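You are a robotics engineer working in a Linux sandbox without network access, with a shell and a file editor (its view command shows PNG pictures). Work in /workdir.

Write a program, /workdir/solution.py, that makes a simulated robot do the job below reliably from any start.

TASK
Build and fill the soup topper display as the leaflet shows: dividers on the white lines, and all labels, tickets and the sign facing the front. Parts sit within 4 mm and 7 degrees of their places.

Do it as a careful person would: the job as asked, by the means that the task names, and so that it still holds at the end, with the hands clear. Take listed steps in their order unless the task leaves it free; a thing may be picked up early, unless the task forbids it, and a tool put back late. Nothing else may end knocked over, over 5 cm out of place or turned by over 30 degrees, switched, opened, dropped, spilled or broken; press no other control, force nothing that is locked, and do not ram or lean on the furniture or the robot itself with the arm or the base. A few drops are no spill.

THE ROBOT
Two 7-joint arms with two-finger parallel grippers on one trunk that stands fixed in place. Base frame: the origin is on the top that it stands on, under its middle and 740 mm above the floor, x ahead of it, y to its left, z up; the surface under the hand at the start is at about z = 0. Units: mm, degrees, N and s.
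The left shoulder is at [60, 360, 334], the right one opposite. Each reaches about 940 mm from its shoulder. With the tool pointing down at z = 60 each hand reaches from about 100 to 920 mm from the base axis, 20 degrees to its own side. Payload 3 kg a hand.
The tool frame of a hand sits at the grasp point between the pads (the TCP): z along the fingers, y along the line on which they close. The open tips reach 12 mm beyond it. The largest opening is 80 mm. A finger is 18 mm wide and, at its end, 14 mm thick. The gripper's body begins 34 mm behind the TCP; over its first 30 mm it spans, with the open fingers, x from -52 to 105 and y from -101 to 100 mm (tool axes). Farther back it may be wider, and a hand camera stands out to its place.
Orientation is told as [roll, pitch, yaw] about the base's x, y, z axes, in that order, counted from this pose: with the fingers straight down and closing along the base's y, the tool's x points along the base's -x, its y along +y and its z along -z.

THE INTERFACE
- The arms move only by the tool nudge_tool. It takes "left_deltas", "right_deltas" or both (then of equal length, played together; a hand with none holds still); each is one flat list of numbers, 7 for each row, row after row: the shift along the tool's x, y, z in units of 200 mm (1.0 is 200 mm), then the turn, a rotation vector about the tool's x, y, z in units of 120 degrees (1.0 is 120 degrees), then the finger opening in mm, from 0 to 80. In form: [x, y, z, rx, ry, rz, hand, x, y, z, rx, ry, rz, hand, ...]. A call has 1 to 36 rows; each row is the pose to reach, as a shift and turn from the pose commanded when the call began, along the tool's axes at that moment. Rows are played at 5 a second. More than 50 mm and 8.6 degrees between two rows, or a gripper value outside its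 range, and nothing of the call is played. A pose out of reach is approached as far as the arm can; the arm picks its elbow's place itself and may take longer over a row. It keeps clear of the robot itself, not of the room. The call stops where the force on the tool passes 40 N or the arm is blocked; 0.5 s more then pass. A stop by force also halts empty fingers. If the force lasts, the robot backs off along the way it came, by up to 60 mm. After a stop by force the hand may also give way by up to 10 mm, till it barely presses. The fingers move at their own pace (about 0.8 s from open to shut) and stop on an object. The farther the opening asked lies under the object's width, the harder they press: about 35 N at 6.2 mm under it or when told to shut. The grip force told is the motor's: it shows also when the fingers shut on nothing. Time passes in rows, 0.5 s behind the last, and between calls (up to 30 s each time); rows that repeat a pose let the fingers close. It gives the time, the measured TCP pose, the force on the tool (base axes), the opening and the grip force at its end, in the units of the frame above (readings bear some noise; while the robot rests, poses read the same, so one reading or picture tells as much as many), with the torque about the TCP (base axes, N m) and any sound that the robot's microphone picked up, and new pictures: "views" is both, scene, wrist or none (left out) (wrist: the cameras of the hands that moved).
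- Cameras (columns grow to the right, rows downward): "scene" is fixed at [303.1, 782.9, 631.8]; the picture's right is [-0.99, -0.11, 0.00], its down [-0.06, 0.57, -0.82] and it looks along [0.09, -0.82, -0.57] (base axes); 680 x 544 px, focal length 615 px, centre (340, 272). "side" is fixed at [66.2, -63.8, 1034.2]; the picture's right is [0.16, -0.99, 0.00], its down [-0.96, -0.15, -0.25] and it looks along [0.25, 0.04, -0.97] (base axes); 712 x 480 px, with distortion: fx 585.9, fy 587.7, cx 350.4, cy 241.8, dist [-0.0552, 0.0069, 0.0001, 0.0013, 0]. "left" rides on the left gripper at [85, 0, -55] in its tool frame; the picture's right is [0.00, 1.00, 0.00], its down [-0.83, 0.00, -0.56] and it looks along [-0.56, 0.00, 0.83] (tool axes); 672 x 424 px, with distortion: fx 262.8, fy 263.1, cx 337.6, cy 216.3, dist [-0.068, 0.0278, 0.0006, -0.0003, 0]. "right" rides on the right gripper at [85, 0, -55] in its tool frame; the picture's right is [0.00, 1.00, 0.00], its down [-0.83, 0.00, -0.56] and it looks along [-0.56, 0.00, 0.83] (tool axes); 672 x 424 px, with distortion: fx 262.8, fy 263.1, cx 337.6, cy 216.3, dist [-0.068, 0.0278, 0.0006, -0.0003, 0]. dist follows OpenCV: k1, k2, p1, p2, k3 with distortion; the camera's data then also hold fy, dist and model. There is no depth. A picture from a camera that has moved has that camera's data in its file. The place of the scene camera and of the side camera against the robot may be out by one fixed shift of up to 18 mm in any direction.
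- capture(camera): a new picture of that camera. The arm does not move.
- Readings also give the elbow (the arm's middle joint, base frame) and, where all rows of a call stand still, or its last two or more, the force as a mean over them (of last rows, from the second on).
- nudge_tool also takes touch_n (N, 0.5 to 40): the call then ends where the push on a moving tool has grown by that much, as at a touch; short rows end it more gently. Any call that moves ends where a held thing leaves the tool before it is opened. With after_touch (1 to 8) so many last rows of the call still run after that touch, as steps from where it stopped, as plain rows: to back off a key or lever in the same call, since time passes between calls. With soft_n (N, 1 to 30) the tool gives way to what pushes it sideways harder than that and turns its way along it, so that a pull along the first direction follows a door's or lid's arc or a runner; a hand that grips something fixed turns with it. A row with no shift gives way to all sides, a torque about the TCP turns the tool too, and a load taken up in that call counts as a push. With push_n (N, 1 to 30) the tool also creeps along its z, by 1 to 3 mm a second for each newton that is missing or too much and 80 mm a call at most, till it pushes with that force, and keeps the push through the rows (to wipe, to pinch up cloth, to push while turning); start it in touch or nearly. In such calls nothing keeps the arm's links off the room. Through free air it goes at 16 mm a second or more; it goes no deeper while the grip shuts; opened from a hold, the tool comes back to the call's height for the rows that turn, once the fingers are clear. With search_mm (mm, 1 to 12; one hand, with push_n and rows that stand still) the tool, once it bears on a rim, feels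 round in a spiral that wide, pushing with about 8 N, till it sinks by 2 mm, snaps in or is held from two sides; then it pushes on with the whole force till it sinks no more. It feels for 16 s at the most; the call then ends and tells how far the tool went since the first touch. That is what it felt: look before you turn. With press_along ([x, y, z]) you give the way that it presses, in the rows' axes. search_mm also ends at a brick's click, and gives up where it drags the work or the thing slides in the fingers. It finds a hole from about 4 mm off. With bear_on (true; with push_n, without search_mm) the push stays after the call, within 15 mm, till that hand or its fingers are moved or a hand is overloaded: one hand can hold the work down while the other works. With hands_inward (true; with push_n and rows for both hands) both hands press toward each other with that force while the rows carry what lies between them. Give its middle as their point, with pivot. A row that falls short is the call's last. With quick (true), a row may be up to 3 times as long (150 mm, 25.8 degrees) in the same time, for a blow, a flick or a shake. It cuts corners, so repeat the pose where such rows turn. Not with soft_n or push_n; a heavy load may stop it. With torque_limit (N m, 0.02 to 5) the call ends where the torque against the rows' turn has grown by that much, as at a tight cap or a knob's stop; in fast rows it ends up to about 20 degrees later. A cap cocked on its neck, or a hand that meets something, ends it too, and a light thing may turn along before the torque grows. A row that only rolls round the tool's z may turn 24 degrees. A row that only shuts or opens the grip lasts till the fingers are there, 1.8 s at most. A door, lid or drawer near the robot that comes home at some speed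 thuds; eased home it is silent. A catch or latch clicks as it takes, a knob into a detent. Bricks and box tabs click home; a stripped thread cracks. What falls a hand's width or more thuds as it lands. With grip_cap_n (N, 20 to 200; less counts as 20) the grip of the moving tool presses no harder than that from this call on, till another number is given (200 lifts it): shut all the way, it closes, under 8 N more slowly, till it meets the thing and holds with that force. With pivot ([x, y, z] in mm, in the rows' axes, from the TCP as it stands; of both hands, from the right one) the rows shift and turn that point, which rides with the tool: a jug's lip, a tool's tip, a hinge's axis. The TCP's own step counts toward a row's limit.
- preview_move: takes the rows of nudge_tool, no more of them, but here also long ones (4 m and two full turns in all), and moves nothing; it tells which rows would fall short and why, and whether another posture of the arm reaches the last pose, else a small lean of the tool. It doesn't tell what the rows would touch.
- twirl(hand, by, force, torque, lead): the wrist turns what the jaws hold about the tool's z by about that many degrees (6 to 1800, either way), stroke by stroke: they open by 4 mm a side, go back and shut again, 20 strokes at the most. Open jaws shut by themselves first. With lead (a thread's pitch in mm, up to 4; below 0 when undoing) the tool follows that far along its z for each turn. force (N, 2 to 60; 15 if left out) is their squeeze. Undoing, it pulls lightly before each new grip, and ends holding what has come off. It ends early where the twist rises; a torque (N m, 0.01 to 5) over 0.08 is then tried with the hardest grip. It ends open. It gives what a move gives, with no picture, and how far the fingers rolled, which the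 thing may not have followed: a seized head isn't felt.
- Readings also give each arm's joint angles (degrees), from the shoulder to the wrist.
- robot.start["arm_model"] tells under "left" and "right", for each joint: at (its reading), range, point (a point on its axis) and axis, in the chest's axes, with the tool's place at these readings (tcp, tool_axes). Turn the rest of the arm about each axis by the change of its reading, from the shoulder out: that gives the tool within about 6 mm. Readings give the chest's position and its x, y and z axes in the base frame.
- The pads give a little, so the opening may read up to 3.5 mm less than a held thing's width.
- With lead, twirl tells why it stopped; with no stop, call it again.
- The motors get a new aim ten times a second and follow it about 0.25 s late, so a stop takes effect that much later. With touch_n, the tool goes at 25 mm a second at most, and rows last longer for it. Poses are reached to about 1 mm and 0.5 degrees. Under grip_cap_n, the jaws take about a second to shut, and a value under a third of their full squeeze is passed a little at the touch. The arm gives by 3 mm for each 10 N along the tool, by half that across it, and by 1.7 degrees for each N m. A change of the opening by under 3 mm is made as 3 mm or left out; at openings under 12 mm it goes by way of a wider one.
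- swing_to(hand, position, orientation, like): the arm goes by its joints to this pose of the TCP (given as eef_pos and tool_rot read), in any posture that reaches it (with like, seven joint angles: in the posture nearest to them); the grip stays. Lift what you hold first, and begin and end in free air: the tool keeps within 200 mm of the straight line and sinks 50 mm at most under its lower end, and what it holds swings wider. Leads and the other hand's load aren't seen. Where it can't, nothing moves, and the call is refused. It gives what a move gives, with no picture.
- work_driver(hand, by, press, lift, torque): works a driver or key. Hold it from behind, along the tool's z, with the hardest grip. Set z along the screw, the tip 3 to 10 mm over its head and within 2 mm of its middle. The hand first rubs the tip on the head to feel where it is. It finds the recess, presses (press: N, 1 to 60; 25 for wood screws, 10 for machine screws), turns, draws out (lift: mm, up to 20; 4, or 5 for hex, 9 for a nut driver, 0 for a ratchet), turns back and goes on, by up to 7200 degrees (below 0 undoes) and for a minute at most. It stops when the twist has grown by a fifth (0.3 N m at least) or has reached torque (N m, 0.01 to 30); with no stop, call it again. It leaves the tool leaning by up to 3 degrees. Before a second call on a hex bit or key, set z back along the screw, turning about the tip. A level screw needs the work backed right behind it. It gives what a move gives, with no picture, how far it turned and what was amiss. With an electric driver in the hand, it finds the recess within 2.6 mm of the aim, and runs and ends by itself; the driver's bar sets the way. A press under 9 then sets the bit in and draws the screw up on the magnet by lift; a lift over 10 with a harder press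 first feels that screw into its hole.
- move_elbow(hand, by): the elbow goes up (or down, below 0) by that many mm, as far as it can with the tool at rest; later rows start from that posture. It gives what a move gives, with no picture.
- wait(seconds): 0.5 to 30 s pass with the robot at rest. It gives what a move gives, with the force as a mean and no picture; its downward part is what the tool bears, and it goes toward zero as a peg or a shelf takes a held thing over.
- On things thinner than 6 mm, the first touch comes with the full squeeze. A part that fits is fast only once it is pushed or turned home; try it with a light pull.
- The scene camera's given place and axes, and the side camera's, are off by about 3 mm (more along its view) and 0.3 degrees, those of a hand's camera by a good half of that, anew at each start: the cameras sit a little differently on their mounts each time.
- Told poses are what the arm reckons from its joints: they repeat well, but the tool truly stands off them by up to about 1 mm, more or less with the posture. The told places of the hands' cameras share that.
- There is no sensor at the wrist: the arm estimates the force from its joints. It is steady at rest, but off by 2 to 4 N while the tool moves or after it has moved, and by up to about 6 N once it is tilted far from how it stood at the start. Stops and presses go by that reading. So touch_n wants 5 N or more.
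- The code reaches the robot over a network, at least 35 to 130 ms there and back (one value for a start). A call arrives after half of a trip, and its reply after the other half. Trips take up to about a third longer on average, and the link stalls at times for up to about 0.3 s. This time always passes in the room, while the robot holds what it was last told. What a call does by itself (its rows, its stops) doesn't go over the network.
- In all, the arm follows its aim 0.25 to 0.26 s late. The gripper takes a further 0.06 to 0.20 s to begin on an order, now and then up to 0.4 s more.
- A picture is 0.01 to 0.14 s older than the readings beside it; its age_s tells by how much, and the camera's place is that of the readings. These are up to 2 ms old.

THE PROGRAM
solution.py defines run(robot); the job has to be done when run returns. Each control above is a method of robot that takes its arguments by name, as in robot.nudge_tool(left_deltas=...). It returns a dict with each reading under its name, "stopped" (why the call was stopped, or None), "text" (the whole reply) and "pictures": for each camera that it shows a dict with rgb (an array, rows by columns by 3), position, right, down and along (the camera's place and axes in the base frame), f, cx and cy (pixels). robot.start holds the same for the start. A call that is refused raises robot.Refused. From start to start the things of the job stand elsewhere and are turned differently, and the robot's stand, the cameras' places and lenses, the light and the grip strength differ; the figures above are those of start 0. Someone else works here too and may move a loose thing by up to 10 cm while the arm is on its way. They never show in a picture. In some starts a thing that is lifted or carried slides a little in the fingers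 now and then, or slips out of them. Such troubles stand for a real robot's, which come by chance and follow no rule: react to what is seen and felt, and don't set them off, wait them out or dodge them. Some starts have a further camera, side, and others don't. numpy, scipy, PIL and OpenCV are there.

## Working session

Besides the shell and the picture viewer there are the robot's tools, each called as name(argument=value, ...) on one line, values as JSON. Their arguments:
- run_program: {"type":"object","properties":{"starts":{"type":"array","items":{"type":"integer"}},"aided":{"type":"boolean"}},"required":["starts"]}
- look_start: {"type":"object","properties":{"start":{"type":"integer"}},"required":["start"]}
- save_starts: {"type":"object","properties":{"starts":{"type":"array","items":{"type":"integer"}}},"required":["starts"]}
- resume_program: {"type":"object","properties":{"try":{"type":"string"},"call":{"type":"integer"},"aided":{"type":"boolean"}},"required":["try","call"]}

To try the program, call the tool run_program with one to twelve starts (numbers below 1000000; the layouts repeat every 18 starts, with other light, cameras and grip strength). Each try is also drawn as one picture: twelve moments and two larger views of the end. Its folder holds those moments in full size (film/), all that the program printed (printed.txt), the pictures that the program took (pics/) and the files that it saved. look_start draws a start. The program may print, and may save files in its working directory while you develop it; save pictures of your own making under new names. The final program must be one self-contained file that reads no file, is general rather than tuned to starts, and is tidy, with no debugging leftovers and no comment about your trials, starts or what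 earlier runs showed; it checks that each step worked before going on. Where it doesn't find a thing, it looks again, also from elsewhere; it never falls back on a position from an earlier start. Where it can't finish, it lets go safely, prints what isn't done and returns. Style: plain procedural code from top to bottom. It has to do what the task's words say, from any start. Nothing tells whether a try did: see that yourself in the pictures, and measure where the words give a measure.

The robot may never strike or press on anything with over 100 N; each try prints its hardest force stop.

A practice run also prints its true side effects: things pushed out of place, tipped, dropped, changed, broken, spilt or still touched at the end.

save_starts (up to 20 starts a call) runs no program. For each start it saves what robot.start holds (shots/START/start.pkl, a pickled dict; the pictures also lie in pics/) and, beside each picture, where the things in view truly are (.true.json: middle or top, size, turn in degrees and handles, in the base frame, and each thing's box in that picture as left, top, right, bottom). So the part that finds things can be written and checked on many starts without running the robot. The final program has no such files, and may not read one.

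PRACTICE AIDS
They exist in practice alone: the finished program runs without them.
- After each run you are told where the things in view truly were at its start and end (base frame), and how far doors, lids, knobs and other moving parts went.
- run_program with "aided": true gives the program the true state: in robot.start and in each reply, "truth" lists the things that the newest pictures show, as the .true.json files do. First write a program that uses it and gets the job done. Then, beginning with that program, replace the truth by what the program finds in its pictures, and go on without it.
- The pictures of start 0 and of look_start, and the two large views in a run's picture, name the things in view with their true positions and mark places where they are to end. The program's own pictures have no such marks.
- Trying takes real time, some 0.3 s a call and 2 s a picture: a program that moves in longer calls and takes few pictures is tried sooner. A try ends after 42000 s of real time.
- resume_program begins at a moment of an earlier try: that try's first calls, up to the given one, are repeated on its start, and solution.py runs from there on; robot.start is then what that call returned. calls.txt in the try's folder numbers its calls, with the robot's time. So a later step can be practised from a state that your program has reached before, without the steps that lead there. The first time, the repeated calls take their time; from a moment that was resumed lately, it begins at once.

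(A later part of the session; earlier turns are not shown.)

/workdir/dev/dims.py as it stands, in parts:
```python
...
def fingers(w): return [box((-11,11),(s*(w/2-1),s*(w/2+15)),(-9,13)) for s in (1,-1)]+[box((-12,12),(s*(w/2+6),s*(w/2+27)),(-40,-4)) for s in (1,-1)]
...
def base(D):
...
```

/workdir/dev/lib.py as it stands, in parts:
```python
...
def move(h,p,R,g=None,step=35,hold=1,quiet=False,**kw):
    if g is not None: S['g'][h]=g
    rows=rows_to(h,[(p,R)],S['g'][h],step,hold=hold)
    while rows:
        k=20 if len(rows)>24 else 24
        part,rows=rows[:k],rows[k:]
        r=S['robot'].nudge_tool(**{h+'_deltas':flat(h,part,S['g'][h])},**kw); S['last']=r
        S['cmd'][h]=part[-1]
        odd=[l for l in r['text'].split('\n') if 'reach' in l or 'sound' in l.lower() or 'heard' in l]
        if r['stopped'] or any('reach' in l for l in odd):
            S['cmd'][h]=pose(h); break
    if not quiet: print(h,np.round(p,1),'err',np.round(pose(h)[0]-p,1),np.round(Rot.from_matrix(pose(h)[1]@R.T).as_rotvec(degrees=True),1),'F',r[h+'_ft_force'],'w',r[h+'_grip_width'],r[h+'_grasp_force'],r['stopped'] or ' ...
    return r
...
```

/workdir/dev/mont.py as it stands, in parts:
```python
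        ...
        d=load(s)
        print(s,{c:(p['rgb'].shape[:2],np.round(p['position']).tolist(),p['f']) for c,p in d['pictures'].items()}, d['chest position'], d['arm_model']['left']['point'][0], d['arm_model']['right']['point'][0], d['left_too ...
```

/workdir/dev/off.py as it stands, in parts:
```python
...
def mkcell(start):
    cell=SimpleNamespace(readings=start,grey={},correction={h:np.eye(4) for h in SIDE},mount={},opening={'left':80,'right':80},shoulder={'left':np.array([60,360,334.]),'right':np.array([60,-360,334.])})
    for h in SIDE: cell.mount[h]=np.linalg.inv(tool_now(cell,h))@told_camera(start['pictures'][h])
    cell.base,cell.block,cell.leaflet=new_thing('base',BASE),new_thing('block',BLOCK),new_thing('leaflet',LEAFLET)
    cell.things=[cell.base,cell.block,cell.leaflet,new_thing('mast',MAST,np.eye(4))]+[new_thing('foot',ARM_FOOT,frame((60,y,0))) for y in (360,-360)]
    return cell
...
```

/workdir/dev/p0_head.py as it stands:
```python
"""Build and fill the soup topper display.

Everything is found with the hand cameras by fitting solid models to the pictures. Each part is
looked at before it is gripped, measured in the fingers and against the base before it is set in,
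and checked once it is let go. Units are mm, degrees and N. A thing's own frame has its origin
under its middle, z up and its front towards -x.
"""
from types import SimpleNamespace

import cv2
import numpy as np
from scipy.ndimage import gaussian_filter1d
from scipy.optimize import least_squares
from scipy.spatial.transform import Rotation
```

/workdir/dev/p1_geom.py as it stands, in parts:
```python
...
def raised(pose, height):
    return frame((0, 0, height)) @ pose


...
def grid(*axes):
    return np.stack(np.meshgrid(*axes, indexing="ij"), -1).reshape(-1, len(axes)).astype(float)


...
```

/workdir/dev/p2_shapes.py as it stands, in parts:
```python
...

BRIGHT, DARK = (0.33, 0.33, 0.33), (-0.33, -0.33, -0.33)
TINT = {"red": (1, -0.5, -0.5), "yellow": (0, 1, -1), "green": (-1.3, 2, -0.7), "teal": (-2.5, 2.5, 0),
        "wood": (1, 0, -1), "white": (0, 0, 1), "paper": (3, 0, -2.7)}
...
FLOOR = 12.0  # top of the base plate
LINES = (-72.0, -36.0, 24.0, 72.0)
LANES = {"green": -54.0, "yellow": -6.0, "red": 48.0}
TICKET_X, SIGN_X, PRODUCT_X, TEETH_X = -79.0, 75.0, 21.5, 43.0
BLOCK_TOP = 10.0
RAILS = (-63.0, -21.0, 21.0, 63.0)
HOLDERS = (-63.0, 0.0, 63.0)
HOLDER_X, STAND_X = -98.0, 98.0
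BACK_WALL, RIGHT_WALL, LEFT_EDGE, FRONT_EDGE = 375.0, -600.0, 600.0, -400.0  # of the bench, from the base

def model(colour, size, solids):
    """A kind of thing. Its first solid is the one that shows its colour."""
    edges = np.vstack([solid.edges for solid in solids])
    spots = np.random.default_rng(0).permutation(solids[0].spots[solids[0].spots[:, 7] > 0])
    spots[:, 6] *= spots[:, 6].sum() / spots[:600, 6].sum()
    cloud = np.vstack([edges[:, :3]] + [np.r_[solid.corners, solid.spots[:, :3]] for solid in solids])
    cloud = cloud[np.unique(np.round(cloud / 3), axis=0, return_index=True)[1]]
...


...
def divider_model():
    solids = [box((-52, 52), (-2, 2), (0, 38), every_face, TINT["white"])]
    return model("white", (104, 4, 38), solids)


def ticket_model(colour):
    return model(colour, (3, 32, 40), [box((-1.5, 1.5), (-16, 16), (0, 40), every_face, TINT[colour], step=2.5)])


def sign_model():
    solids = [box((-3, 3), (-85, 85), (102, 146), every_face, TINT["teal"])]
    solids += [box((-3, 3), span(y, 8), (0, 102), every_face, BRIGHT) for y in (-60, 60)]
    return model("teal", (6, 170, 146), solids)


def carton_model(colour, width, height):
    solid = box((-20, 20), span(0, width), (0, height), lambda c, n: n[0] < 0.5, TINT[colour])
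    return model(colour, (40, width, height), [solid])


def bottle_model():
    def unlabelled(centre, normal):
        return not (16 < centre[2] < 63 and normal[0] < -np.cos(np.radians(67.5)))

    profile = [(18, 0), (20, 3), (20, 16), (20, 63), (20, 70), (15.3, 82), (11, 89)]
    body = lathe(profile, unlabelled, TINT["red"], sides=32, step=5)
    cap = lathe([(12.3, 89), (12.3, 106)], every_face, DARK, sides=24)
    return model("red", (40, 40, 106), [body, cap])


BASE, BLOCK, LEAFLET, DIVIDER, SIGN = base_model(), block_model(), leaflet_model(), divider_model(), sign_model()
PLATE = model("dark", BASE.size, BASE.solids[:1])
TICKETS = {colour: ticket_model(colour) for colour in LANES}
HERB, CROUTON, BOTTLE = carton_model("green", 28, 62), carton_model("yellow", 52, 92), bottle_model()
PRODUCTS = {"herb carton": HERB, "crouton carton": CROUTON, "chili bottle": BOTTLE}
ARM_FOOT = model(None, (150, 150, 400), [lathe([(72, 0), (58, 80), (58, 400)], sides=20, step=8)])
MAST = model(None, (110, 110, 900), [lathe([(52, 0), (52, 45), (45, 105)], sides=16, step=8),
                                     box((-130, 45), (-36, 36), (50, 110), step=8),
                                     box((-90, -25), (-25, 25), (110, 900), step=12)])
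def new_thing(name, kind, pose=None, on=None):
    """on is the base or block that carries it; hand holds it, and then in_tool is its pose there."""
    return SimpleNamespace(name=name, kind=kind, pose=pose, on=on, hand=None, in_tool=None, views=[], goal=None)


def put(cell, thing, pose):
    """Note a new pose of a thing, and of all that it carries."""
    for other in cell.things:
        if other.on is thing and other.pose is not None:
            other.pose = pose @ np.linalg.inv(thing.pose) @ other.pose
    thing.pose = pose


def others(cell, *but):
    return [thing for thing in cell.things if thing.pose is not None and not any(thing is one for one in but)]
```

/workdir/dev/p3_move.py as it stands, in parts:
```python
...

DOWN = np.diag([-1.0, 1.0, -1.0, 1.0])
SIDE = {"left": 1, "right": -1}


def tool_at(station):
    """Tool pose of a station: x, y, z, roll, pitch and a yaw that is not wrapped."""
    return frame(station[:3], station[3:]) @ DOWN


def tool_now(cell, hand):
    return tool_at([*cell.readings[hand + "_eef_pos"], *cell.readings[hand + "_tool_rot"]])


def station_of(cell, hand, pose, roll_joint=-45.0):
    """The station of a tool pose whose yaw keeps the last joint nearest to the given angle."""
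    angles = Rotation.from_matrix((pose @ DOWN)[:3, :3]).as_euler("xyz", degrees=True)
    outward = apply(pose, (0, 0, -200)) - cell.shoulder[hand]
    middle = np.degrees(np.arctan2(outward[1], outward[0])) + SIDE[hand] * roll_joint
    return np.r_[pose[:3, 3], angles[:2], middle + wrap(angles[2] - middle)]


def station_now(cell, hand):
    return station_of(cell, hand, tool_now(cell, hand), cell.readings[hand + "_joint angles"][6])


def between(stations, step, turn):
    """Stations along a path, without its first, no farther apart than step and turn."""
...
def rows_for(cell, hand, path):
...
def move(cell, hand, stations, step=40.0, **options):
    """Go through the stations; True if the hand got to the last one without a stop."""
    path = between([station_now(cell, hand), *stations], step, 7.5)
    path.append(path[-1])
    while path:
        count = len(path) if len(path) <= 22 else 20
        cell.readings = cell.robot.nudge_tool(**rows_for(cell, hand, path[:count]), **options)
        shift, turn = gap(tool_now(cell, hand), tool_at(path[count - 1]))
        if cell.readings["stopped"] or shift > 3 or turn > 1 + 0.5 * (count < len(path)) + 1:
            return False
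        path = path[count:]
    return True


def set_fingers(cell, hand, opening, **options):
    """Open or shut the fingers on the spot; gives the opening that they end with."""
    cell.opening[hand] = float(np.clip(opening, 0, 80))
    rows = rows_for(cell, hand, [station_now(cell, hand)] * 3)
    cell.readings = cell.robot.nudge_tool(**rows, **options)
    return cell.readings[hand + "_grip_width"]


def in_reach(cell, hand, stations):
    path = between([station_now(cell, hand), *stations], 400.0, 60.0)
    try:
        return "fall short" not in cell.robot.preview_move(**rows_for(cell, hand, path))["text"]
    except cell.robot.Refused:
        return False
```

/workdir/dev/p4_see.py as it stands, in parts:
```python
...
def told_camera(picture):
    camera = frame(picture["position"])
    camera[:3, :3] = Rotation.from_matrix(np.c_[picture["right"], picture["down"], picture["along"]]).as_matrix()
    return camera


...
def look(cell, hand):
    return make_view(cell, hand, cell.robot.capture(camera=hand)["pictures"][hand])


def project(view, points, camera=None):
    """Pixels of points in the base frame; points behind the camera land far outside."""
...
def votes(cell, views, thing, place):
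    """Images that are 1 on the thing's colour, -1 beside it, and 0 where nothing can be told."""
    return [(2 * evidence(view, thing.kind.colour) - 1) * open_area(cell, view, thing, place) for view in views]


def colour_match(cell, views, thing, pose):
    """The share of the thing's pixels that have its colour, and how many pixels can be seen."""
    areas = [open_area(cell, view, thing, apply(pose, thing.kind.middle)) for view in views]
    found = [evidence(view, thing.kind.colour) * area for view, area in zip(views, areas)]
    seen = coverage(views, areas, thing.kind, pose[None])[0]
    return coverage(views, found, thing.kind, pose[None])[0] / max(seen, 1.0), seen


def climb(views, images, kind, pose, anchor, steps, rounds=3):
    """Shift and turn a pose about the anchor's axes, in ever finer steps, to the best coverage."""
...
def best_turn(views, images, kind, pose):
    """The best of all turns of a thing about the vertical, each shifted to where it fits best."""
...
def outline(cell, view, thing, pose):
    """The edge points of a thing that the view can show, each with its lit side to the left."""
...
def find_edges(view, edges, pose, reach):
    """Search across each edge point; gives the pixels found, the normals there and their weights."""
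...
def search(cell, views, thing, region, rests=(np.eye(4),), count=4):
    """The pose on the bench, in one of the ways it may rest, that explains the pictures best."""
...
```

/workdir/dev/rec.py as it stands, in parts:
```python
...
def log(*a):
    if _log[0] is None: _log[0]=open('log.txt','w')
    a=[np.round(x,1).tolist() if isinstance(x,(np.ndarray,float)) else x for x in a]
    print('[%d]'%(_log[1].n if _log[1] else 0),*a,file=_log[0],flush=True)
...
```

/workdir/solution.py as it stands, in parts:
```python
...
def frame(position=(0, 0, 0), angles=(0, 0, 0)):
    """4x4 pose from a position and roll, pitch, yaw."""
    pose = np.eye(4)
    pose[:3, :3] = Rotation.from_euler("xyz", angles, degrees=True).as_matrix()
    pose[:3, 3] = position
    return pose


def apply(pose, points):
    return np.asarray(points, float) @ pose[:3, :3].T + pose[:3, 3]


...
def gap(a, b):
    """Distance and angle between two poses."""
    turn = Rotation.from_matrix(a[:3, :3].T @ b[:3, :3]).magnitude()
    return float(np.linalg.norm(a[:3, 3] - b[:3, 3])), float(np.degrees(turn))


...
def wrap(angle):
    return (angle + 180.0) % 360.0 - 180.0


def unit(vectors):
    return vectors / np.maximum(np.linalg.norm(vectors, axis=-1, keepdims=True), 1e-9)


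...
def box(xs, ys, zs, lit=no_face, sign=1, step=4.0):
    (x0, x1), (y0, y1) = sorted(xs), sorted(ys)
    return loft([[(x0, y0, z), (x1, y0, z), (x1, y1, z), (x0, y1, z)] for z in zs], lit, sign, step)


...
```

View /workdir/view/a.png

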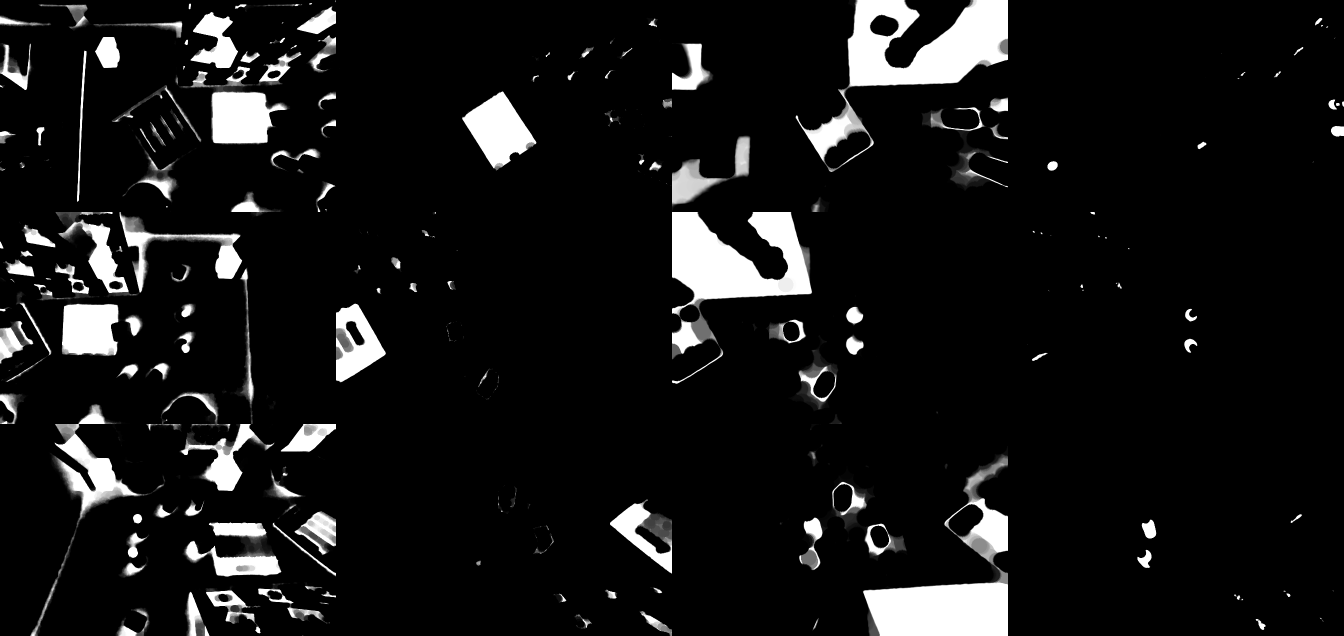

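```bash
cd /workdir && python3 - <<'E'
p='dev/p2_shapes.py'; s=open(p).read()
s=s.replace("spots[:, 6] *= spots[:, 6].sum() / spots[:600, 6].sum()","spots[:, 6] *= max(1, len(spots) / 600)")
s=s.replace('''def model(colour, size, solids):
    """A kind of thing. Its first solid is the one that shows its colour."""''','''def grips_at(point, bearings, width, cost=0.0, spare=12.0):
    """Tool poses in a thing's frame: at one point, from the given bearings and at every pitch."""
    return [SimpleNamespace(pose=frame(point, (0, pitch, bearing)) @ DOWN, width=width, cost=cost, spare=spare)
            for bearing in bearings for pitch in range(-180, 180, 10)]


def model(colour, size, solids, grips=(), squeeze=200):
    """A kind of thing. Its first solid is the one that shows its colour."""''')
s=s.replace('''    return SimpleNamespace(colour=colour, size=np.array(size, float), solids=solids, spots=spots[:600],
                           cloud=cloud, edges=edges[edges[:, 12:14].any(1)], middle=np.array([0, 0, size[2] / 2]))''',
'''    bounds = np.array([np.c_[solid.corners.min(0), solid.corners.max(0)].ravel() for solid in solids])
    return SimpleNamespace(colour=colour, size=np.array(size, float), middle=np.array([0, 0, size[2] / 2]),
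                           solids=solids, bounds=bounds, cloud=cloud, spots=spots[:600],
                           edges=edges[edges[:, 12:14].any(1)], grips=grips, squeeze=squeeze)''')
s=s.replace('''    return model("white", (104, 4, 38), solids)''','''    grips = [grip for x in (0, -25, 25) for grip in grips_at((x, 0, 31), (0, 180), 4, abs(x))]
    return model("white", (104, 4, 38), solids, grips)''')
s=s.replace('''    return model(colour, (3, 32, 40), [box((-1.5, 1.5), (-16, 16), (0, 40), every_face, TINT[colour], step=2.5)])''',
'''    solid = box((-1.5, 1.5), (-16, 16), (0, 40), every_face, TINT[colour], step=2.5)
    grips = grips_at((0, 0, 35), (90, -90), 3) + grips_at((0, 0, 35), (0, 180), 32, 40, spare=8)
    return model(colour, (3, 32, 40), [solid], grips)''')
s=s.replace('''    return model("teal", (6, 170, 146), solids)''','''    grips = [grip for side in (1, -1) for grip in grips_at((0, side * 25, 134), (-90 * side,), 6, spare=24)]
    return model("teal", (6, 170, 146), solids, grips)''')
s=s.replace('''    return model(colour, (40, width, height), [solid])''','''    grips = grips_at((0, 0, height - 8), (0, 180), width, spare=14)
    grips += grips_at((0, 0, height - 8), (90, -90), 40, 15, spare=14)
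    return model(colour, (40, width, height), [solid], grips, squeeze=20)''')
s=s.replace('''    return model("red", (40, 40, 106), [body, cap])''','''    body.spots = body.spots[body.spots[:, 2] < 82]  # the cap hides the neck
    grips = [grip for bearing in range(-180, 180, 20)  # the label's edge shows best from a little aside
             for grip in grips_at((0, 0, 105), (bearing,), 24.6, abs(abs(bearing) - 40) / 2, spare=14)]
    return model("red", (40, 40, 106), [body, cap], grips)''')
s=s.replace('''BRIGHT, DARK =''','''DOWN = np.diag([-1.0, 1.0, -1.0, 1.0])  # the tool with all three angles at zero

BRIGHT, DARK =''')
s=s.replace("    return SimpleNamespace(name=name, kind=kind, pose=pose, on=on, hand=None, in_tool=None, views=[], goal=None)",
"    return SimpleNamespace(name=name, kind=kind, pose=pose, last_pose=pose, on=on, place=None,\n                           hand=None, in_tool=None, grip=None, views=[])")
s=s.replace('''    """on is the base or block that carries it; hand holds it, and then in_tool is its pose there."""''','''    """A thing on the bench. If the base or block carries it, on is that one and place its seat there.
    If a hand holds it, in_tool is its pose in that hand. Its pose is None while it is lost."""''')
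s=s.replace('''    thing.pose = pose


def others''','''    thing.pose = thing.last_pose = pose


def others''').replace("other.pose = pose @ np.linalg.inv(thing.pose) @ other.pose","put(cell, other, pose @ np.linalg.inv(thing.last_pose) @ other.pose)")
open(p,'w').write(s)
p='dev/p3_move.py'; s=open(p).read()
s=s.replace('''DOWN = np.diag([-1.0, 1.0, -1.0, 1.0])
SIDE = {"left": 1, "right": -1}
''','''SIDE = {"left": 1, "right": -1}
OTHER = {"left": "right", "right": "left"}


class Setback(Exception):
    """A step went wrong; the program looks at things anew and tries again."""
''')
s=s.replace('''        shift, turn = gap(tool_now(cell, hand), tool_at(path[count - 1]))
        if cell.readings["stopped"] or shift > 3 or turn > 1 + 0.5 * (count < len(path)) + 1:
''','''        for thing in cell.things:
            if thing.hand == hand:
                put(cell, thing, tool_now(cell, hand) @ thing.in_tool)
        shift, turn = gap(tool_now(cell, hand), tool_at(path[count - 1]))
        if cell.readings["stopped"] or shift > 3 or turn > 2.5:
            log("   move ended", hand, shift, turn, path[count - 1], cell.readings[hand + "_joint angles"])  #dev
''')
s=s.replace('''    path = between([station_now(cell, hand), *stations], step, 7.5)
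''','''    cell.parked[hand] = False
    path = between([station_now(cell, hand), *stations], step, 7.5)
''')
s=s.replace('''        return "fall short" not in cell.robot.preview_move(**rows_for(cell, hand, path))["text"]
''','''        text = cell.robot.preview_move(**rows_for(cell, hand, path))["text"]
''').replace('''    except cell.robot.Refused:
        return False
''','''    except cell.robot.Refused:
        return False
    if "fall short" in text: log("   preview:", len(path), text[:170])  #dev
    return "fall short" not in text
''')
open(p,'w').write(s)
E
mv dev/p5_find.py dev/p6_find.py
cat > dev/p5_room.py <<'E'
# ---------------------------------------------------------------- keeping clear of things

def hand_bounds(opening):
    """Boxes around the hand in the tool frame, each with the margin that it keeps."""
    rows = [(-22, 22, -101, 101, -80, -34, 5), (-31, 31, -101, 101, -112, -65, 5),  # body
            (-52, -20, -18, 18, -82, -45, 3), (72, 112, -20, 20, -85, -48, 5), (25, 95, -14, 14, -115, -70, 5),
            (-46, 46, -90, 90, -155, -110, 5), (-52, 52, -52, 52, -290, -150, 5)]  # wrist
    for side in (1, -1):
        for x, y0, y1, z0, z1 in ((9, 0, 14, -8, 12), (10, 2, 20, -21, -8), (11, 6, 26, -34, -21)):
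            rows.append((-x, x, *sorted(side * (opening / 2 + y) for y in (y0, y1)), z0, z1, 1))
    return np.array(rows, float)


def box_distance(points, bounds):
    """Distance of each point from each box; below 0 inside."""
    beyond = np.maximum(bounds[:, 0:6:2] - points[:, None], points[:, None] - bounds[:, 1:6:2])
    return np.linalg.norm(np.maximum(beyond, 0), axis=-1) + np.minimum(beyond.max(-1), 0)


def forearm(cell, hand, tool):
    """Points along the forearm, with the elbow up."""
    joint, axis = apply(tool, (0, 0, -207)), tool[:3, 2]
    back = cell.shoulder[hand] + (0, 0, 300) - joint
    wrist = joint + 88 * unit(back - axis * (back @ axis))
    out = wrist - cell.shoulder[hand]
    length = np.linalg.norm(out)
    along = np.clip((length ** 2 + 327 ** 2 - 393 ** 2) / (2 * length), -327, 327)
    up = unit(np.array([0, 0, 1.0]) - unit(out) * unit(out)[2])
    elbow = cell.shoulder[hand] + unit(out) * along + up * np.sqrt(327 ** 2 - along ** 2)
    return wrist + np.outer((0, 0.2, 0.4), elbow - wrist)


def obstacles(cell, *but):
    """The surface points of all that stands about, and the thing that each belongs to."""
    things = [thing for thing in others(cell, *but) if thing.hand is None]
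    points = np.vstack([apply(thing.pose, thing.kind.cloud) for thing in things])
    owners = np.repeat(np.arange(len(things)), [len(thing.kind.cloud) for thing in things])
    tall = (points[:, 2] > 110) & np.array([thing.kind is not ARM_FOOT for thing in things])[owners]
    return SimpleNamespace(things=things, points=points, owners=owners, tall=tall)


def load_room(scene, kind, pose):
    """How far a thing at that pose is from all else."""
    local = (scene.points - pose[:3, 3]) @ pose[:3, :3]
    near = (np.abs(local - kind.middle) < kind.size / 2 + 30).all(1)
    floor = apply(pose, np.vstack([solid.corners for solid in kind.solids]))[:, 2].min()
    return min(floor, box_distance(local[near], kind.bounds).min(initial=30))


def hand_room(cell, scene, hand, tool, opening):
    """How much room the hand has to each thing of the scene, and last to the bench and its walls."""
    bounds = hand_bounds(opening)
    room = np.full(len(scene.things) + 1, 30.0)
    local = (scene.points - tool[:3, 3]) @ tool[:3, :3]
    near = ((local > (-85, -135, -320)) & (local < (145, 135, 45))).all(1)
    np.minimum.at(room, scene.owners[near], (box_distance(local[near], bounds) - bounds[:, 6]).min(1))
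    arm = forearm(cell, hand, tool)
    np.minimum.at(room, scene.owners[scene.tall],
                  np.linalg.norm(scene.points[scene.tall, None] - arm, axis=-1).min(1) - 68)
    middles = apply(tool, (bounds[:, 0:6:2] + bounds[:, 1:6:2]) / 2)
    halves = (bounds[:, 1:6:2] - bounds[:, 0:6:2]) / 2 @ np.abs(tool[:3, :3]).T + bounds[:, 6:]
    (_, back), (right, _) = bench(cell)
    room[-1] = min(30, (middles - halves)[:, 2].min(), back - 8 - (middles + halves)[:, 0].max(),
                   (middles - halves)[:, 1].min() - right - 8)
    return room


def room_at(cell, scene, hand, station, opening, load=None):
    """The least room of the hand and of its load, which is a kind and its pose in the tool."""
    tool = tool_at(station)
    room = hand_room(cell, scene, hand, tool, opening).min()
    return room if load is None else min(room, load_room(scene, load[0], tool @ load[1]))


def pushed_out(cell, hand, station):
    """The station moved away from the arms' feet and the mast, to where the hand can turn freely."""
    station = np.array(station, float)
    for centre, least in ((np.zeros(2), 200), (cell.shoulder[OTHER[hand]][:2], 250), (cell.shoulder[hand][:2], 330)):
        away = station[:2] - centre
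        station[:2] += unit(away) * max(0, least - np.linalg.norm(away))
    return station


def route(cell, scene, hand, start, end, opening, load=None):
    """The lowest clear way from one station to another, as stations without the first; or None."""
    ends = [room_at(cell, scene, hand, station, opening, load) for station in (start, end)]
    far = np.linalg.norm(start[:3] - end[:3]) > 60 or np.abs(start[3:] - end[3:]).max() > 20
    lowest = max(min(start[2], end[2]), 140 if load is None and far else 0)
    for height in lowest + np.array([0, 15, 30, 50, 75, 100, 135, 175, 220, 280]):
        ups = [np.r_[station[:2], max(station[2], height), station[3:]] for station in (start, end)]
        outs = [pushed_out(cell, hand, up) if far else up for up in ups]
        middle = [pushed_out(cell, hand, outs[0] + (outs[1] - outs[0]) * k) for k in (1 / 3, 2 / 3)] if far else []
        for way in ([outs[0], *middle, outs[1], end], [ups[0], outs[0], *middle, outs[1], ups[1], end]):
            for station in between([start, *way], 14, 7):
                needed = min(12, *(room - 1 + max(0, np.linalg.norm(station[:3] - at[:3]) - 15) / 5
                                   for room, at in zip(ends, (start, end))))
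                if room_at(cell, scene, hand, station, opening, load) < needed:
                    break
            else:
                return way
    return None


def held_by(cell, hand):
    return next((thing for thing in cell.things if thing.hand == hand), None)


def travel(cell, hand, end, check=False):
    """Take the hand, with what it holds, to a station."""
    thing = held_by(cell, hand)
    load = thing and (thing.kind, thing.in_tool)
    opening = max(cell.opening[hand], cell.readings[hand + "_grip_width"])
    way = route(cell, obstacles(cell), hand, station_now(cell, hand), np.array(end, float), opening, load)
    if way is None or (check and not in_reach(cell, hand, way)):
        raise Setback("there is no clear way for the " + hand + " hand")
    if not move(cell, hand, way, step=30 if thing else 45):
        raise Setback("the " + hand + " hand was stopped on its way")


def park(cell, hand):
    if not cell.parked[hand]:
        (_, back), (right, _) = bench(cell)
        spots = {"left": (320, 680, 430, 0, 0, 40), "right": (min(520, back - 160), right + 170, 500, 0, 0, 0)}
        travel(cell, hand, spots[hand])
        cell.parked[hand] = True
E
cat > dev/p6_find.py <<'E'
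# ---------------------------------------------------------------- finding the things

SURVEY = {"left": [(430, 280, 400, 0, 30, 0), (420, 190, 380, 0, 10, -90)],
          "right": [(430, -280, 400, 0, 30, 0), (420, -200, 380, 0, 15, 90), (450, -250, 370, 0, 10, 170)]}
SECOND_SURVEY = {"left": [(480, 200, 420, 0, 20, -140), (430, 120, 420, 0, 35, -30)],
                 "right": [(430, -120, 420, 0, 35, 30), (430, -300, 400, 0, 20, -70)]}


def bench(cell):
    """Least and most x and y of the bench that the base stands on."""
    x, y = cell.bench_middle
    return (max(x + FRONT_EDGE, 0), x + BACK_WALL), (y + RIGHT_WALL, y + LEFT_EDGE)


def around(cell, pose, reach):
    return [(max(low, middle - reach), min(high, middle + reach))
            for middle, (low, high) in zip(pose[:2, 3], bench(cell))]


def first_look(cell, stations):
    """Pictures from high above, taken before anything is known of the bench."""
    views = []
    for hand in SIDE:
        for station in stations[hand]:
            if move(cell, hand, [np.array(station, float)]):
                views.append(look(cell, hand))
        move(cell, hand, [np.array([450, 340 * SIDE[hand], 420, 0, 0, 0], float)])
    return views


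def fit_base(cell, views, guess, spread=STANDING):
    pose, support = fit(cell, views, cell.base, guess, spread, reaches=(3, 2, 1.5))
    if support < 0.55:
        plate = new_thing("plate", PLATE)
        known, cell.base.pose = cell.base.pose, None
        rough = fit(cell, views, plate, guess, STANDING, reaches=(14, 9, 5, 3))[0]
        cell.base.pose = known
        return max((pose, support), fit(cell, views, cell.base, rough, spread, reaches=(3, 2, 1.5)),
                   key=lambda pair: pair[1])
    return pose, support


def find_base(cell, views):
    plate = new_thing("plate", PLATE)
    rough = search(cell, views, plate, ((120, 700), (-400, 400)), count=3)
    if rough is None or colour_match(cell, views, plate, rough)[0] < 0.6:
        return None
    turns = [rough @ frame(angles=(0, 0, turn)) for turn in (0, 90, 180, 270)]
    return max((fit_base(cell, views, turn) for turn in turns), key=lambda pair: pair[1])[0]


def find_block(cell, views):
    rough = search(cell, views, cell.block, bench(cell), count=2)
    if rough is None or colour_match(cell, views, cell.block, rough)[0] < 0.6:
        return None
    pose = fit(cell, views, cell.block, rough, STANDING, reaches=(10, 6, 4, 2.5, 2))[0]
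    ways = [pose, pose @ frame(angles=(0, 0, 180))]
    if cell.block.last_pose is not None:
        return min(ways, key=lambda way: gap(way, cell.block.last_pose)[1])
    sign = new_thing("sign", SIGN)
    return max(ways, key=lambda way: colour_match(cell, views, sign, way @ frame((STAND_X, 0, BLOCK_TOP)))[0])


def find_leaflet(cell, views):
    rough = search(cell, views, cell.leaflet, bench(cell), count=3)
    if rough is None or colour_match(cell, views, cell.leaflet, rough)[0] < 0.6:
        return None
    return fit(cell, views, cell.leaflet, rough, STANDING, reaches=(20, 14, 8, 4, 3))[0]


def find_loose(cell, views, thing, region):
    pose = search(cell, views, thing, region, count=3)
    if pose is None:
        return None
    match, seen = colour_match(cell, views, thing, pose)
    log("  found", thing.name, pose[:3, 3], yaw(pose), "match", round(match, 2), int(seen))  #dev
    if match < 0.55 or seen < 80:
        return None
    thing.views = list(views)
    return fit(cell, views, thing, pose, STANDING, reaches=(3, 2, 2))[0]


def find_all(cell, views):
    """Look in the pictures for whatever is lost; True if nothing is any more."""
    for thing, finder in ((cell.base, find_base), (cell.leaflet, find_leaflet), (cell.block, find_block)):
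        if thing.pose is None:
            pose = finder(cell, views)
            if pose is None:
                return False
            put(cell, thing, pose)
            log("  found", thing.name, pose[:3, 3], yaw(pose))  #dev
        if cell.bench_middle is None:
            cell.bench_middle = cell.base.pose[:2, 3].copy()
    if not cell.stocked:
        stock_block(cell, views)
    for thing in cell.things:
        if thing.pose is None:
            pose = find_loose(cell, views, thing, bench(cell))
            if pose is not None:
                put(cell, thing, pose)
    return all(thing.pose is not None for thing in cell.things)


def stock_block(cell, views):
    """Note the parts that stand in the block's holders; the tickets are told by their colours."""
    parts = [(new_thing("divider", DIVIDER), frame((0, y, BLOCK_TOP))) for y in RAILS]
    parts.append((new_thing("sign", SIGN), frame((STAND_X, 0, BLOCK_TOP))))
    tickets = [new_thing(colour + " ticket", kind) for colour, kind in TICKETS.items()]
    holders = [frame((HOLDER_X, y, BLOCK_TOP)) for y in HOLDERS]
    matches = [[colour_match(cell, views, ticket, cell.block.pose @ holder)[0] for holder in holders]
               for ticket in tickets]
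    parts += [(tickets[i], holders[j]) for i, j in zip(*linear_sum_assignment(matches, maximize=True))]
    log("  tickets", np.round(matches, 2).tolist())  #dev
    for thing, place in parts:
        thing.on, thing.place = cell.block, place
        put(cell, thing, cell.block.pose @ place)
        cell.things.append(thing)
    cell.stocked = True


def calibrate(cell, hand):
    """Find how the hand's camera truly sits, from pictures of the base taken all round it."""
    park(cell, OTHER[hand])
    shots = []
    for turn, pitch, height in ((-40, 0, 200), (20, 25, 190), (90, 0, 185), (160, 15, 200), (200, 0, 190)):
        station = np.array([*cell.base.pose[:2, 3], height, 0, pitch, -SIDE[hand] * turn])
        station[:2] += (25 - 2.5 * pitch) * unit(tool_at(station)[:2, 0])
        try:
            travel(cell, hand, station)
        except Setback:
            continue
        view = look(cell, hand)
        pose, support = fit_base(cell, [view], cell.base.pose, (8, 8, 8, 1, 1, 2))
        log("  calibration view", pose[:3, 3], round(support, 2))  #dev
        if support > 0.45:
            edges = outline(cell, view, cell.base, pose)
            shots.append((view, edges[:, :3], *find_edges(view, edges, pose, 1.5)))

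    def errors(state):
        correction, pose = frame(state[:3], state[3:6]), cell.base.pose @ frame(state[6:9], state[9:12])
        slack = state[12:].reshape(-1, 3)  # the arm stands a little off its told pose in each picture
        parts = [((project(view, apply(pose, points) + off, view.told @ correction) - pixels) * normal).sum(1) * weight
                 for (view, points, pixels, normal, weight), off in zip(shots, slack)]
        priors = np.array([0.1] * 3 + [1.0] * 3 + [0.02, 0.02, 0.3, 3, 3, 0.1] + [1.5] * slack.size)
        return np.concatenate(parts + [state * priors])

    if len(shots) >= 3:
        state = least_squares(errors, np.zeros(12 + 3 * len(shots)), loss="soft_l1", f_scale=0.5, max_nfev=30).x
        cell.correction[hand] = frame(state[:3], state[3:6])
        put(cell, cell.base, cell.base.pose @ frame(state[6:9], state[9:12]))
        log("  calibrated", hand, np.round(state[:6], 2).tolist(), cell.base.pose[:3, 3], state[12:])  #dev
    cell.calibrated[hand] = True


def survey(cell):
    """Look over the bench from above until all that is lost is found again."""
    views = []
    for stations in (SURVEY, SECOND_SURVEY):
        for hand in sorted(SIDE, key=cell.parked.get):
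            park(cell, OTHER[hand])
            for station in stations[hand]:
                try:
                    travel(cell, hand, station)
                except Setback:
                    continue
                views.append(look(cell, hand))
                check_around(cell, views[-1])
            if find_all(cell, views):
                return
    raise Setback("not found: " + ", ".join(thing.name for thing in cell.things if thing.pose is None))


def lose(thing):
    thing.pose, thing.on, thing.place, thing.hand, thing.views = None, None, None, None, []


def check_around(cell, view, *but):
    """Notice loose things that are no longer where they were; True if all are."""
    unchanged = True
    for thing in others(cell, *but):
        if thing.kind.grips and thing.on is None and thing.hand is None:
            match, seen = colour_match(cell, [view], thing, thing.pose)
            if match < 0.5 and seen > 300:
                log("  not there any more:", thing.name, thing.pose[:3, 3], round(match, 2), int(seen))  #dev
                lose(thing)
                unchanged = False
    return unchanged


def seat_spread(thing):
    """How a thing can be off its seat: along its slot, and leaning across it."""
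    if thing.kind is DIVIDER:
        return (10, 0.7, 0.7, 2.5, 0.3, 0.7)
    if thing.kind in PRODUCTS.values():
        return (4, 3, 0.7, 0.5, 0.5, 10)
    return (0.7, 1.5, 0.7, 0.3, 3, 1.5)


def locate_carrier(cell, view, carrier):
    if carrier is cell.base:
        pose, support = fit_base(cell, [view], carrier.pose, (10, 10, 2, 0.3, 0.3, 5))
    else:
        pose, support = fit(cell, [view], carrier, carrier.pose, (10, 10, 1, 0.2, 0.2, 5))
    log("   ", carrier.name, pose[:3, 3], round(yaw(pose), 2), "support", round(support, 2))  #dev
    if support < 0.3:
        carrier.pose = None
        raise Setback("the " + carrier.name + " is not where it was")
    put(cell, carrier, pose)


def locate(cell, view, thing):
    """Measure a thing that stands close before the camera."""
    if thing.on is not None:
        locate_carrier(cell, view, thing.on)
        guess = thing.on.pose @ thing.place
        pose, support = fit(cell, [view], thing, guess, seat_spread(thing), guess, (8, 5, 3, 2, 1.5))
    else:
        if colour_match(cell, [view], thing, thing.pose)[0] < 0.5:
            thing.views = []
        thing.views = thing.views[-8:] + [view]
        images = votes(cell, thing.views, thing, apply(thing.pose, thing.kind.middle))
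        guess = best_turn(thing.views, images, thing.kind, thing.pose)[1]
        pose, support = fit(cell, [view], thing, guess, STANDING)
    log("   ", thing.name, pose[:3, 3], yaw(pose), "support", round(support, 2), err(cell, thing, pose))  #dev
    if support < 0.35:
        lose(thing)
        raise Setback("the " + thing.name + " is not where it was")
    put(cell, thing, pose)


def locate_load(cell, view, thing):
    """Measure how a thing sits in the fingers."""
    spread = (5, 0.6, 5, 1.5, 5, 15) if thing.kind is BOTTLE else (4, 0.5, 4, 0.4, 4, 0.4)
    guess = view.tool @ thing.in_tool
    pose, support = fit(cell, [view], thing, guess, spread, view.tool)
    if support < 0.6:
        if thing.kind is not DIVIDER:
            images = votes(cell, [view], thing, guess[:3, 3])
            guess = climb([view], images, thing.kind, guess, view.tool, (4, 0, 4, 0, 4, 0))[1]
        again = fit(cell, [view], thing, guess, spread, view.tool, (14, 8, 4, 2.5, 1.5, 1.5))
        pose, support = max((pose, support), again, key=lambda pair: pair[1])
    in_tool = np.linalg.inv(view.tool) @ pose
    log("    held", thing.name, "support", round(support, 2), "change", vec(in_tool @ np.linalg.inv(thing.in_tool)), err(cell, thing, pose))  #dev
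    if support < 0.25:
        raise Setback("the " + thing.name + " cannot be seen in the fingers")
    thing.in_tool = in_tool
    put(cell, thing, pose)
E
cat > dev/p7_plan.py <<'E'
# ---------------------------------------------------------------- choosing a hand and a grip

def straightened(pose):
    """The pose without its small lean: whichever axis is nearest to the vertical becomes vertical."""
    axis = np.argmax(np.abs(pose[2, :3]))
    new = pose.copy()
    lean = np.cross(pose[:3, axis] * np.sign(pose[2, axis]), (0, 0, 1))
    new[:3, :3] = Rotation.from_rotvec(lean).as_matrix() @ pose[:3, :3]
    return new


def strain(cell, hand, tool):
    """How awkward a tool pose is for an arm; infinite where it is not worth trying."""
    pitch = np.degrees(np.arctan2(tool[2, 0], -tool[2, 2]))
    if abs(tool[2, 1]) > 0.2 or not -32 < pitch < 62:
        return np.inf
    out = apply(tool, (0, 0, -190)) - cell.shoulder[hand]
    near, far = np.linalg.norm(out[:2]), np.linalg.norm(out)
    bearing = np.degrees(np.arctan2(out[1], out[0]))
    roll = abs(station_of(cell, hand, tool)[5] - bearing + SIDE[hand] * 45)
    if near < 245 or far > 790 or roll > 172:
        return np.inf
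    return max(pitch, -2 * pitch) * 0.7 + max(0, 295 - near) + max(0, far - 700) * 0.4 + max(0, roll - 140)


def free_height(scene, kind, pose):
    """How far a thing has to go straight up from a pose to be clear of all around it."""
    return next((height for height in range(12, 160, 3) if load_room(scene, kind, raised(pose, height)) > 3.5), None)


def way_in(cell, hand, tool, height):
    """The stations by which the hand comes to a tool pose: drawn back, straight above it, and there."""
    above = raised(tool, height)
    return [station_of(cell, hand, pose) for pose in (above @ frame((0, 0, -max(10, 65 - height))), above, tool)]


def room_along(cell, scene, hand, stations, opening):
    return np.min([hand_room(cell, scene, hand, tool_at(station), opening)
                   for station in [stations[-1], *between(stations, 12, 7)]], 0)


def candidates(cell, things, goals):
    """Every hand and grip that might take one of the things to one of the goals, the easiest first."""
    found = []
    for thing in things:
        pose = straightened(thing.pose)
        for grip in thing.kind.grips:
            take = pose @ grip.pose
            for hand in SIDE:
                cost = strain(cell, hand, take) + grip.cost + 15 * (hand != cell.working)
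                for goal, extra in goals if cost < np.inf else ():
                    leave = goal @ grip.pose
                    total = cost + extra + strain(cell, hand, leave) + 5 * (leave[0, 0] + 1)
                    if total < np.inf:
                        found.append(SimpleNamespace(thing=thing, hand=hand, grip=grip, goal=goal, cost=total))
    return sorted(found, key=lambda plan: plan.cost)


def lay_out(cell, plan):
    """Work out a plan's ways in and out, and what stands in them."""
    thing, grip, hand = plan.thing, plan.grip, plan.hand
    pose, rest = straightened(thing.pose), obstacles(cell, thing)
    plan.lift, plan.drop = free_height(rest, thing.kind, pose), free_height(rest, thing.kind, plan.goal)
    plan.blockers, plan.room = [None], -1
    if plan.lift and plan.drop:
        plan.take = way_in(cell, hand, pose @ grip.pose, plan.lift)
        plan.leave = way_in(cell, hand, plan.goal @ grip.pose, plan.drop)
        room = np.minimum(room_along(cell, rest, hand, plan.take, grip.width + grip.spare),
                          room_along(cell, rest, hand, plan.leave, grip.width + RELEASE))
        alone = (thing.kind.cloud - grip.pose[:3, 3]) @ grip.pose[:3, :3]
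        if box_distance(alone, hand_bounds(grip.width + grip.spare)).min() > 2:
            plan.blockers = [[*rest.things, None][k] for k in np.flatnonzero(room < 0)]
            plan.room = room.min()


def workable(cell, plan):
    """Whether the arm can do the whole of a plan from where it is."""
    hand, grip = plan.hand, plan.grip
    load = (plan.thing.kind, np.linalg.inv(grip.pose))
    carry = route(cell, obstacles(cell, plan.thing), hand, plan.take[0], plan.leave[0], grip.width, load)
    if carry is None:
        return False
    take_over(cell, hand)
    come = route(cell, obstacles(cell), hand, station_now(cell, hand), plan.take[0], grip.width + grip.spare)
    return come is not None and in_reach(cell, hand, come + plan.take[1:] + plan.take[:1] + carry + plan.leave[1:])


def take_over(cell, hand):
    park(cell, OTHER[hand])
    cell.working = hand


def choose(cell, things, goals):
    """The best plan that can be done now, else None, and the loose things that spoil the best other one."""
    clear, blockers, tried = [], None, 0
    plans = candidates(cell, things, goals)[:250]
    for k, plan in enumerate(plans):
        lay_out(cell, plan)
        if not plan.blockers:
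            plan.cost += 2 * max(0, 6 - plan.room)
            clear.append(plan)
        elif blockers is None and all(one and one.kind in PRODUCTS.values() and one.on is None
                                      for one in plan.blockers):
            blockers = plan.blockers
        clear.sort(key=lambda one: one.cost)
        while clear and tried < 30 and (k + 1 == len(plans) or clear[0].cost <= plans[k + 1].cost):
            best, tried = clear.pop(0), tried + 1
            log("  try", best.thing.name, best.hand, best.take[2], best.leave[2], "cost", best.cost, "room", best.room)  #dev
            if workable(cell, best):
                return best, None
    return None, blockers


def free_spots(cell, thing):
    """Poses on the open bench where a product may wait, each with its cost."""
    (_, back), (right, left) = bench(cell)
    spots = grid(np.arange(180, back - 130, 25), np.arange(right + 130, left - 130, 25))
    scene = obstacles(cell, thing)
    room = cKDTree(scene.points[scene.points[:, 2] < 200, :2]).query(spots)[0]
    from_base = np.abs((spots - cell.base.pose[:2, 3]) @ cell.base.pose[:2, :2])
    feet = np.array([np.linalg.norm(spots - shoulder[:2], axis=1) for shoulder in cell.shoulder.values()])
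    costs = np.linalg.norm(spots - thing.pose[:2, 3], axis=1) / 15 + np.maximum(0, 115 - room)
    costs += np.maximum(0, 310 - feet.min(0)) / 3
    costs[(room < 55) | ((from_base[:, 0] < 235) & (from_base[:, 1] < 215))] = np.inf
    chosen = []
    while len(chosen) < 4 and costs.min() < np.inf:
        best = np.argmin(costs)
        chosen += [(frame((*spots[best], 0), (0, 0, turn)), costs[best] + abs(turn) / 8)
                   for turn in range(-135, 181, 45)]
        costs[np.linalg.norm(spots - spots[best], axis=1) < 70] = np.inf
    return chosen
E
cat > dev/p8_do.py <<'E'
# ---------------------------------------------------------------- picking up and setting down

RELEASE = 9.0  # how much wider than a thing the fingers open to let it go
RETRIES = ((0, 0), (0, 0), (0, 1), (0, -1), (1, 0), (-1, 0), (1, 1), (-1, -1), (1, -1), (-1, 1))


def lower(cell, hand, tool, step):
    """Go down to a tool pose, and stop at a touch; gives how far above it the hand ends."""
    move(cell, hand, [station_of(cell, hand, tool, cell.readings[hand + "_joint angles"][6])], step, touch_n=7)
    return tool_now(cell, hand)[2, 3] - tool[2, 3]


def go(cell, hand, *tools, step=25):
    """A short straight move through tool poses."""
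    joint = cell.readings[hand + "_joint angles"][6]
    if not move(cell, hand, [station_of(cell, hand, tool, joint) for tool in tools], step):
        raise Setback("the " + hand + " hand was stopped")


def still_holds(cell, thing):
    width = cell.readings[thing.hand + "_grip_width"]
    return max(0.6, thing.grip.width - 5) < width < thing.grip.width + 3


def pick_up(cell, plan):
    """Grip and lift a thing as planned; False if a closer look calls for a new plan."""
    thing, hand, grip = plan.thing, plan.hand, plan.grip
    cell.opening[hand] = min(80.0, grip.width + grip.spare)
    travel(cell, hand, plan.take[0])
    view, planned = look(cell, hand), straightened(thing.pose)
    locate(cell, view, thing)
    shift, turn = gap(planned, straightened(thing.pose))
    lay_out(cell, plan)
    if not check_around(cell, view, thing) or shift > 15 or turn > 20 or plan.blockers:
        log("  new plan needed", shift, turn, [one and one.name for one in plan.blockers])  #dev
        return False
    back, above, there = [tool_at(station) for station in plan.take]
    if shift > 3 or turn > 5:
        go(cell, hand, back)
    go(cell, hand, raised(there, 26) if plan.lift < 26 and there[2, 2] < -0.99 else above)
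    if lower(cell, hand, there, 4) > 3:
        go(cell, hand, above, back)
        raise Setback("the fingers met something above the " + thing.name)
    set_fingers(cell, hand, 0, grip_cap_n=thing.kind.squeeze)
    thing.in_tool = np.linalg.inv(tool_now(cell, hand)) @ straightened(thing.pose)
    thing.in_tool[1, 3] = np.linalg.inv(grip.pose)[1, 3]
    thing.hand, thing.grip = hand, grip
    log("  gripped", cell.readings[hand + "_grip_width"], cell.readings[hand + "_grasp_force"], cell.readings[hand + "_ft_force"])  #dev
    if not still_holds(cell, thing):
        thing.hand = None
        set_fingers(cell, hand, grip.width + grip.spare)
        go(cell, hand, above, back)
        raise Setback("the fingers missed the " + thing.name)
    thing.on, thing.place, thing.views = None, None, []
    go(cell, hand, raised(tool_now(cell, hand), plan.lift), step=8)
    go(cell, hand, back)
    locate_load(cell, look(cell, hand), thing)
    return True


def set_down(cell, thing, carrier, place):
    """Set the held thing on its seat, which is given in the carrier's frame, and let it go."""
    hand = thing.hand

    def seat():
        return (place if carrier is None else carrier.pose @ place) @ np.linalg.inv(thing.in_tool)

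    scene = obstacles(cell)
    height = free_height(scene, thing.kind, seat() @ thing.in_tool)
    stations = height and way_in(cell, hand, seat(), height)
    if not height or room_along(cell, scene, hand, stations, thing.grip.width + RELEASE).min() < -3:
        raise Setback("there is no room to set the " + thing.name + " down")
    travel(cell, hand, stations[0])
    go(cell, hand, raised(seat(), height))
    product = thing.kind in PRODUCTS.values()
    for dx, dy in RETRIES:
        for _ in range(4):
            view = look(cell, hand)
            if carrier is not None:
                locate_carrier(cell, view, carrier)
            locate_load(cell, view, thing)
            aim = frame((0.8 * dx, 0.8 * dy, 0)) @ seat()
            shift, turn = gap(raised(aim, height), tool_now(cell, hand))
            log("    off aim", vec(np.linalg.inv(tool_now(cell, hand)) @ raised(aim, height)))  #dev
            if shift < 1.5 and turn < 0.8:
                break
            go(cell, hand, raised(aim, height + 4), raised(aim, height), step=6)
        move(cell, hand, [station_of(cell, hand, raised(aim, height - 1.5), cell.readings[hand + "_joint angles"][6])])
        short = lower(cell, hand, raised(aim, -1.5), 3 if product else 1.5) - 1.5
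        log("  lowered: short", short, "lateral", (tool_now(cell, hand) - aim)[:2, 3], cell.readings[hand + "_ft_force"], cell.readings[hand + "_grip_width"])  #dev
        if not still_holds(cell, thing):
            raise Setback("the " + thing.name + " left the fingers")
        if short < 3:
            break
        go(cell, hand, raised(aim, height + 4), raised(aim, height), step=6)
    else:
        raise Setback("the " + thing.name + " does not go into its seat")
    set_fingers(cell, hand, thing.grip.width + RELEASE)
    thing.hand, thing.on, thing.place = None, carrier, None if carrier is None else place
    put(cell, thing, place if carrier is None else carrier.pose @ place)
    above = raised(tool_now(cell, hand), 24)
    go(cell, hand, above, step=8)
    go(cell, hand, above @ frame((0, 0, -40)))
    locate(cell, look(cell, hand), thing)


def misfit(cell, thing):
    """How far a thing on the base is from its place, in mm and degrees."""
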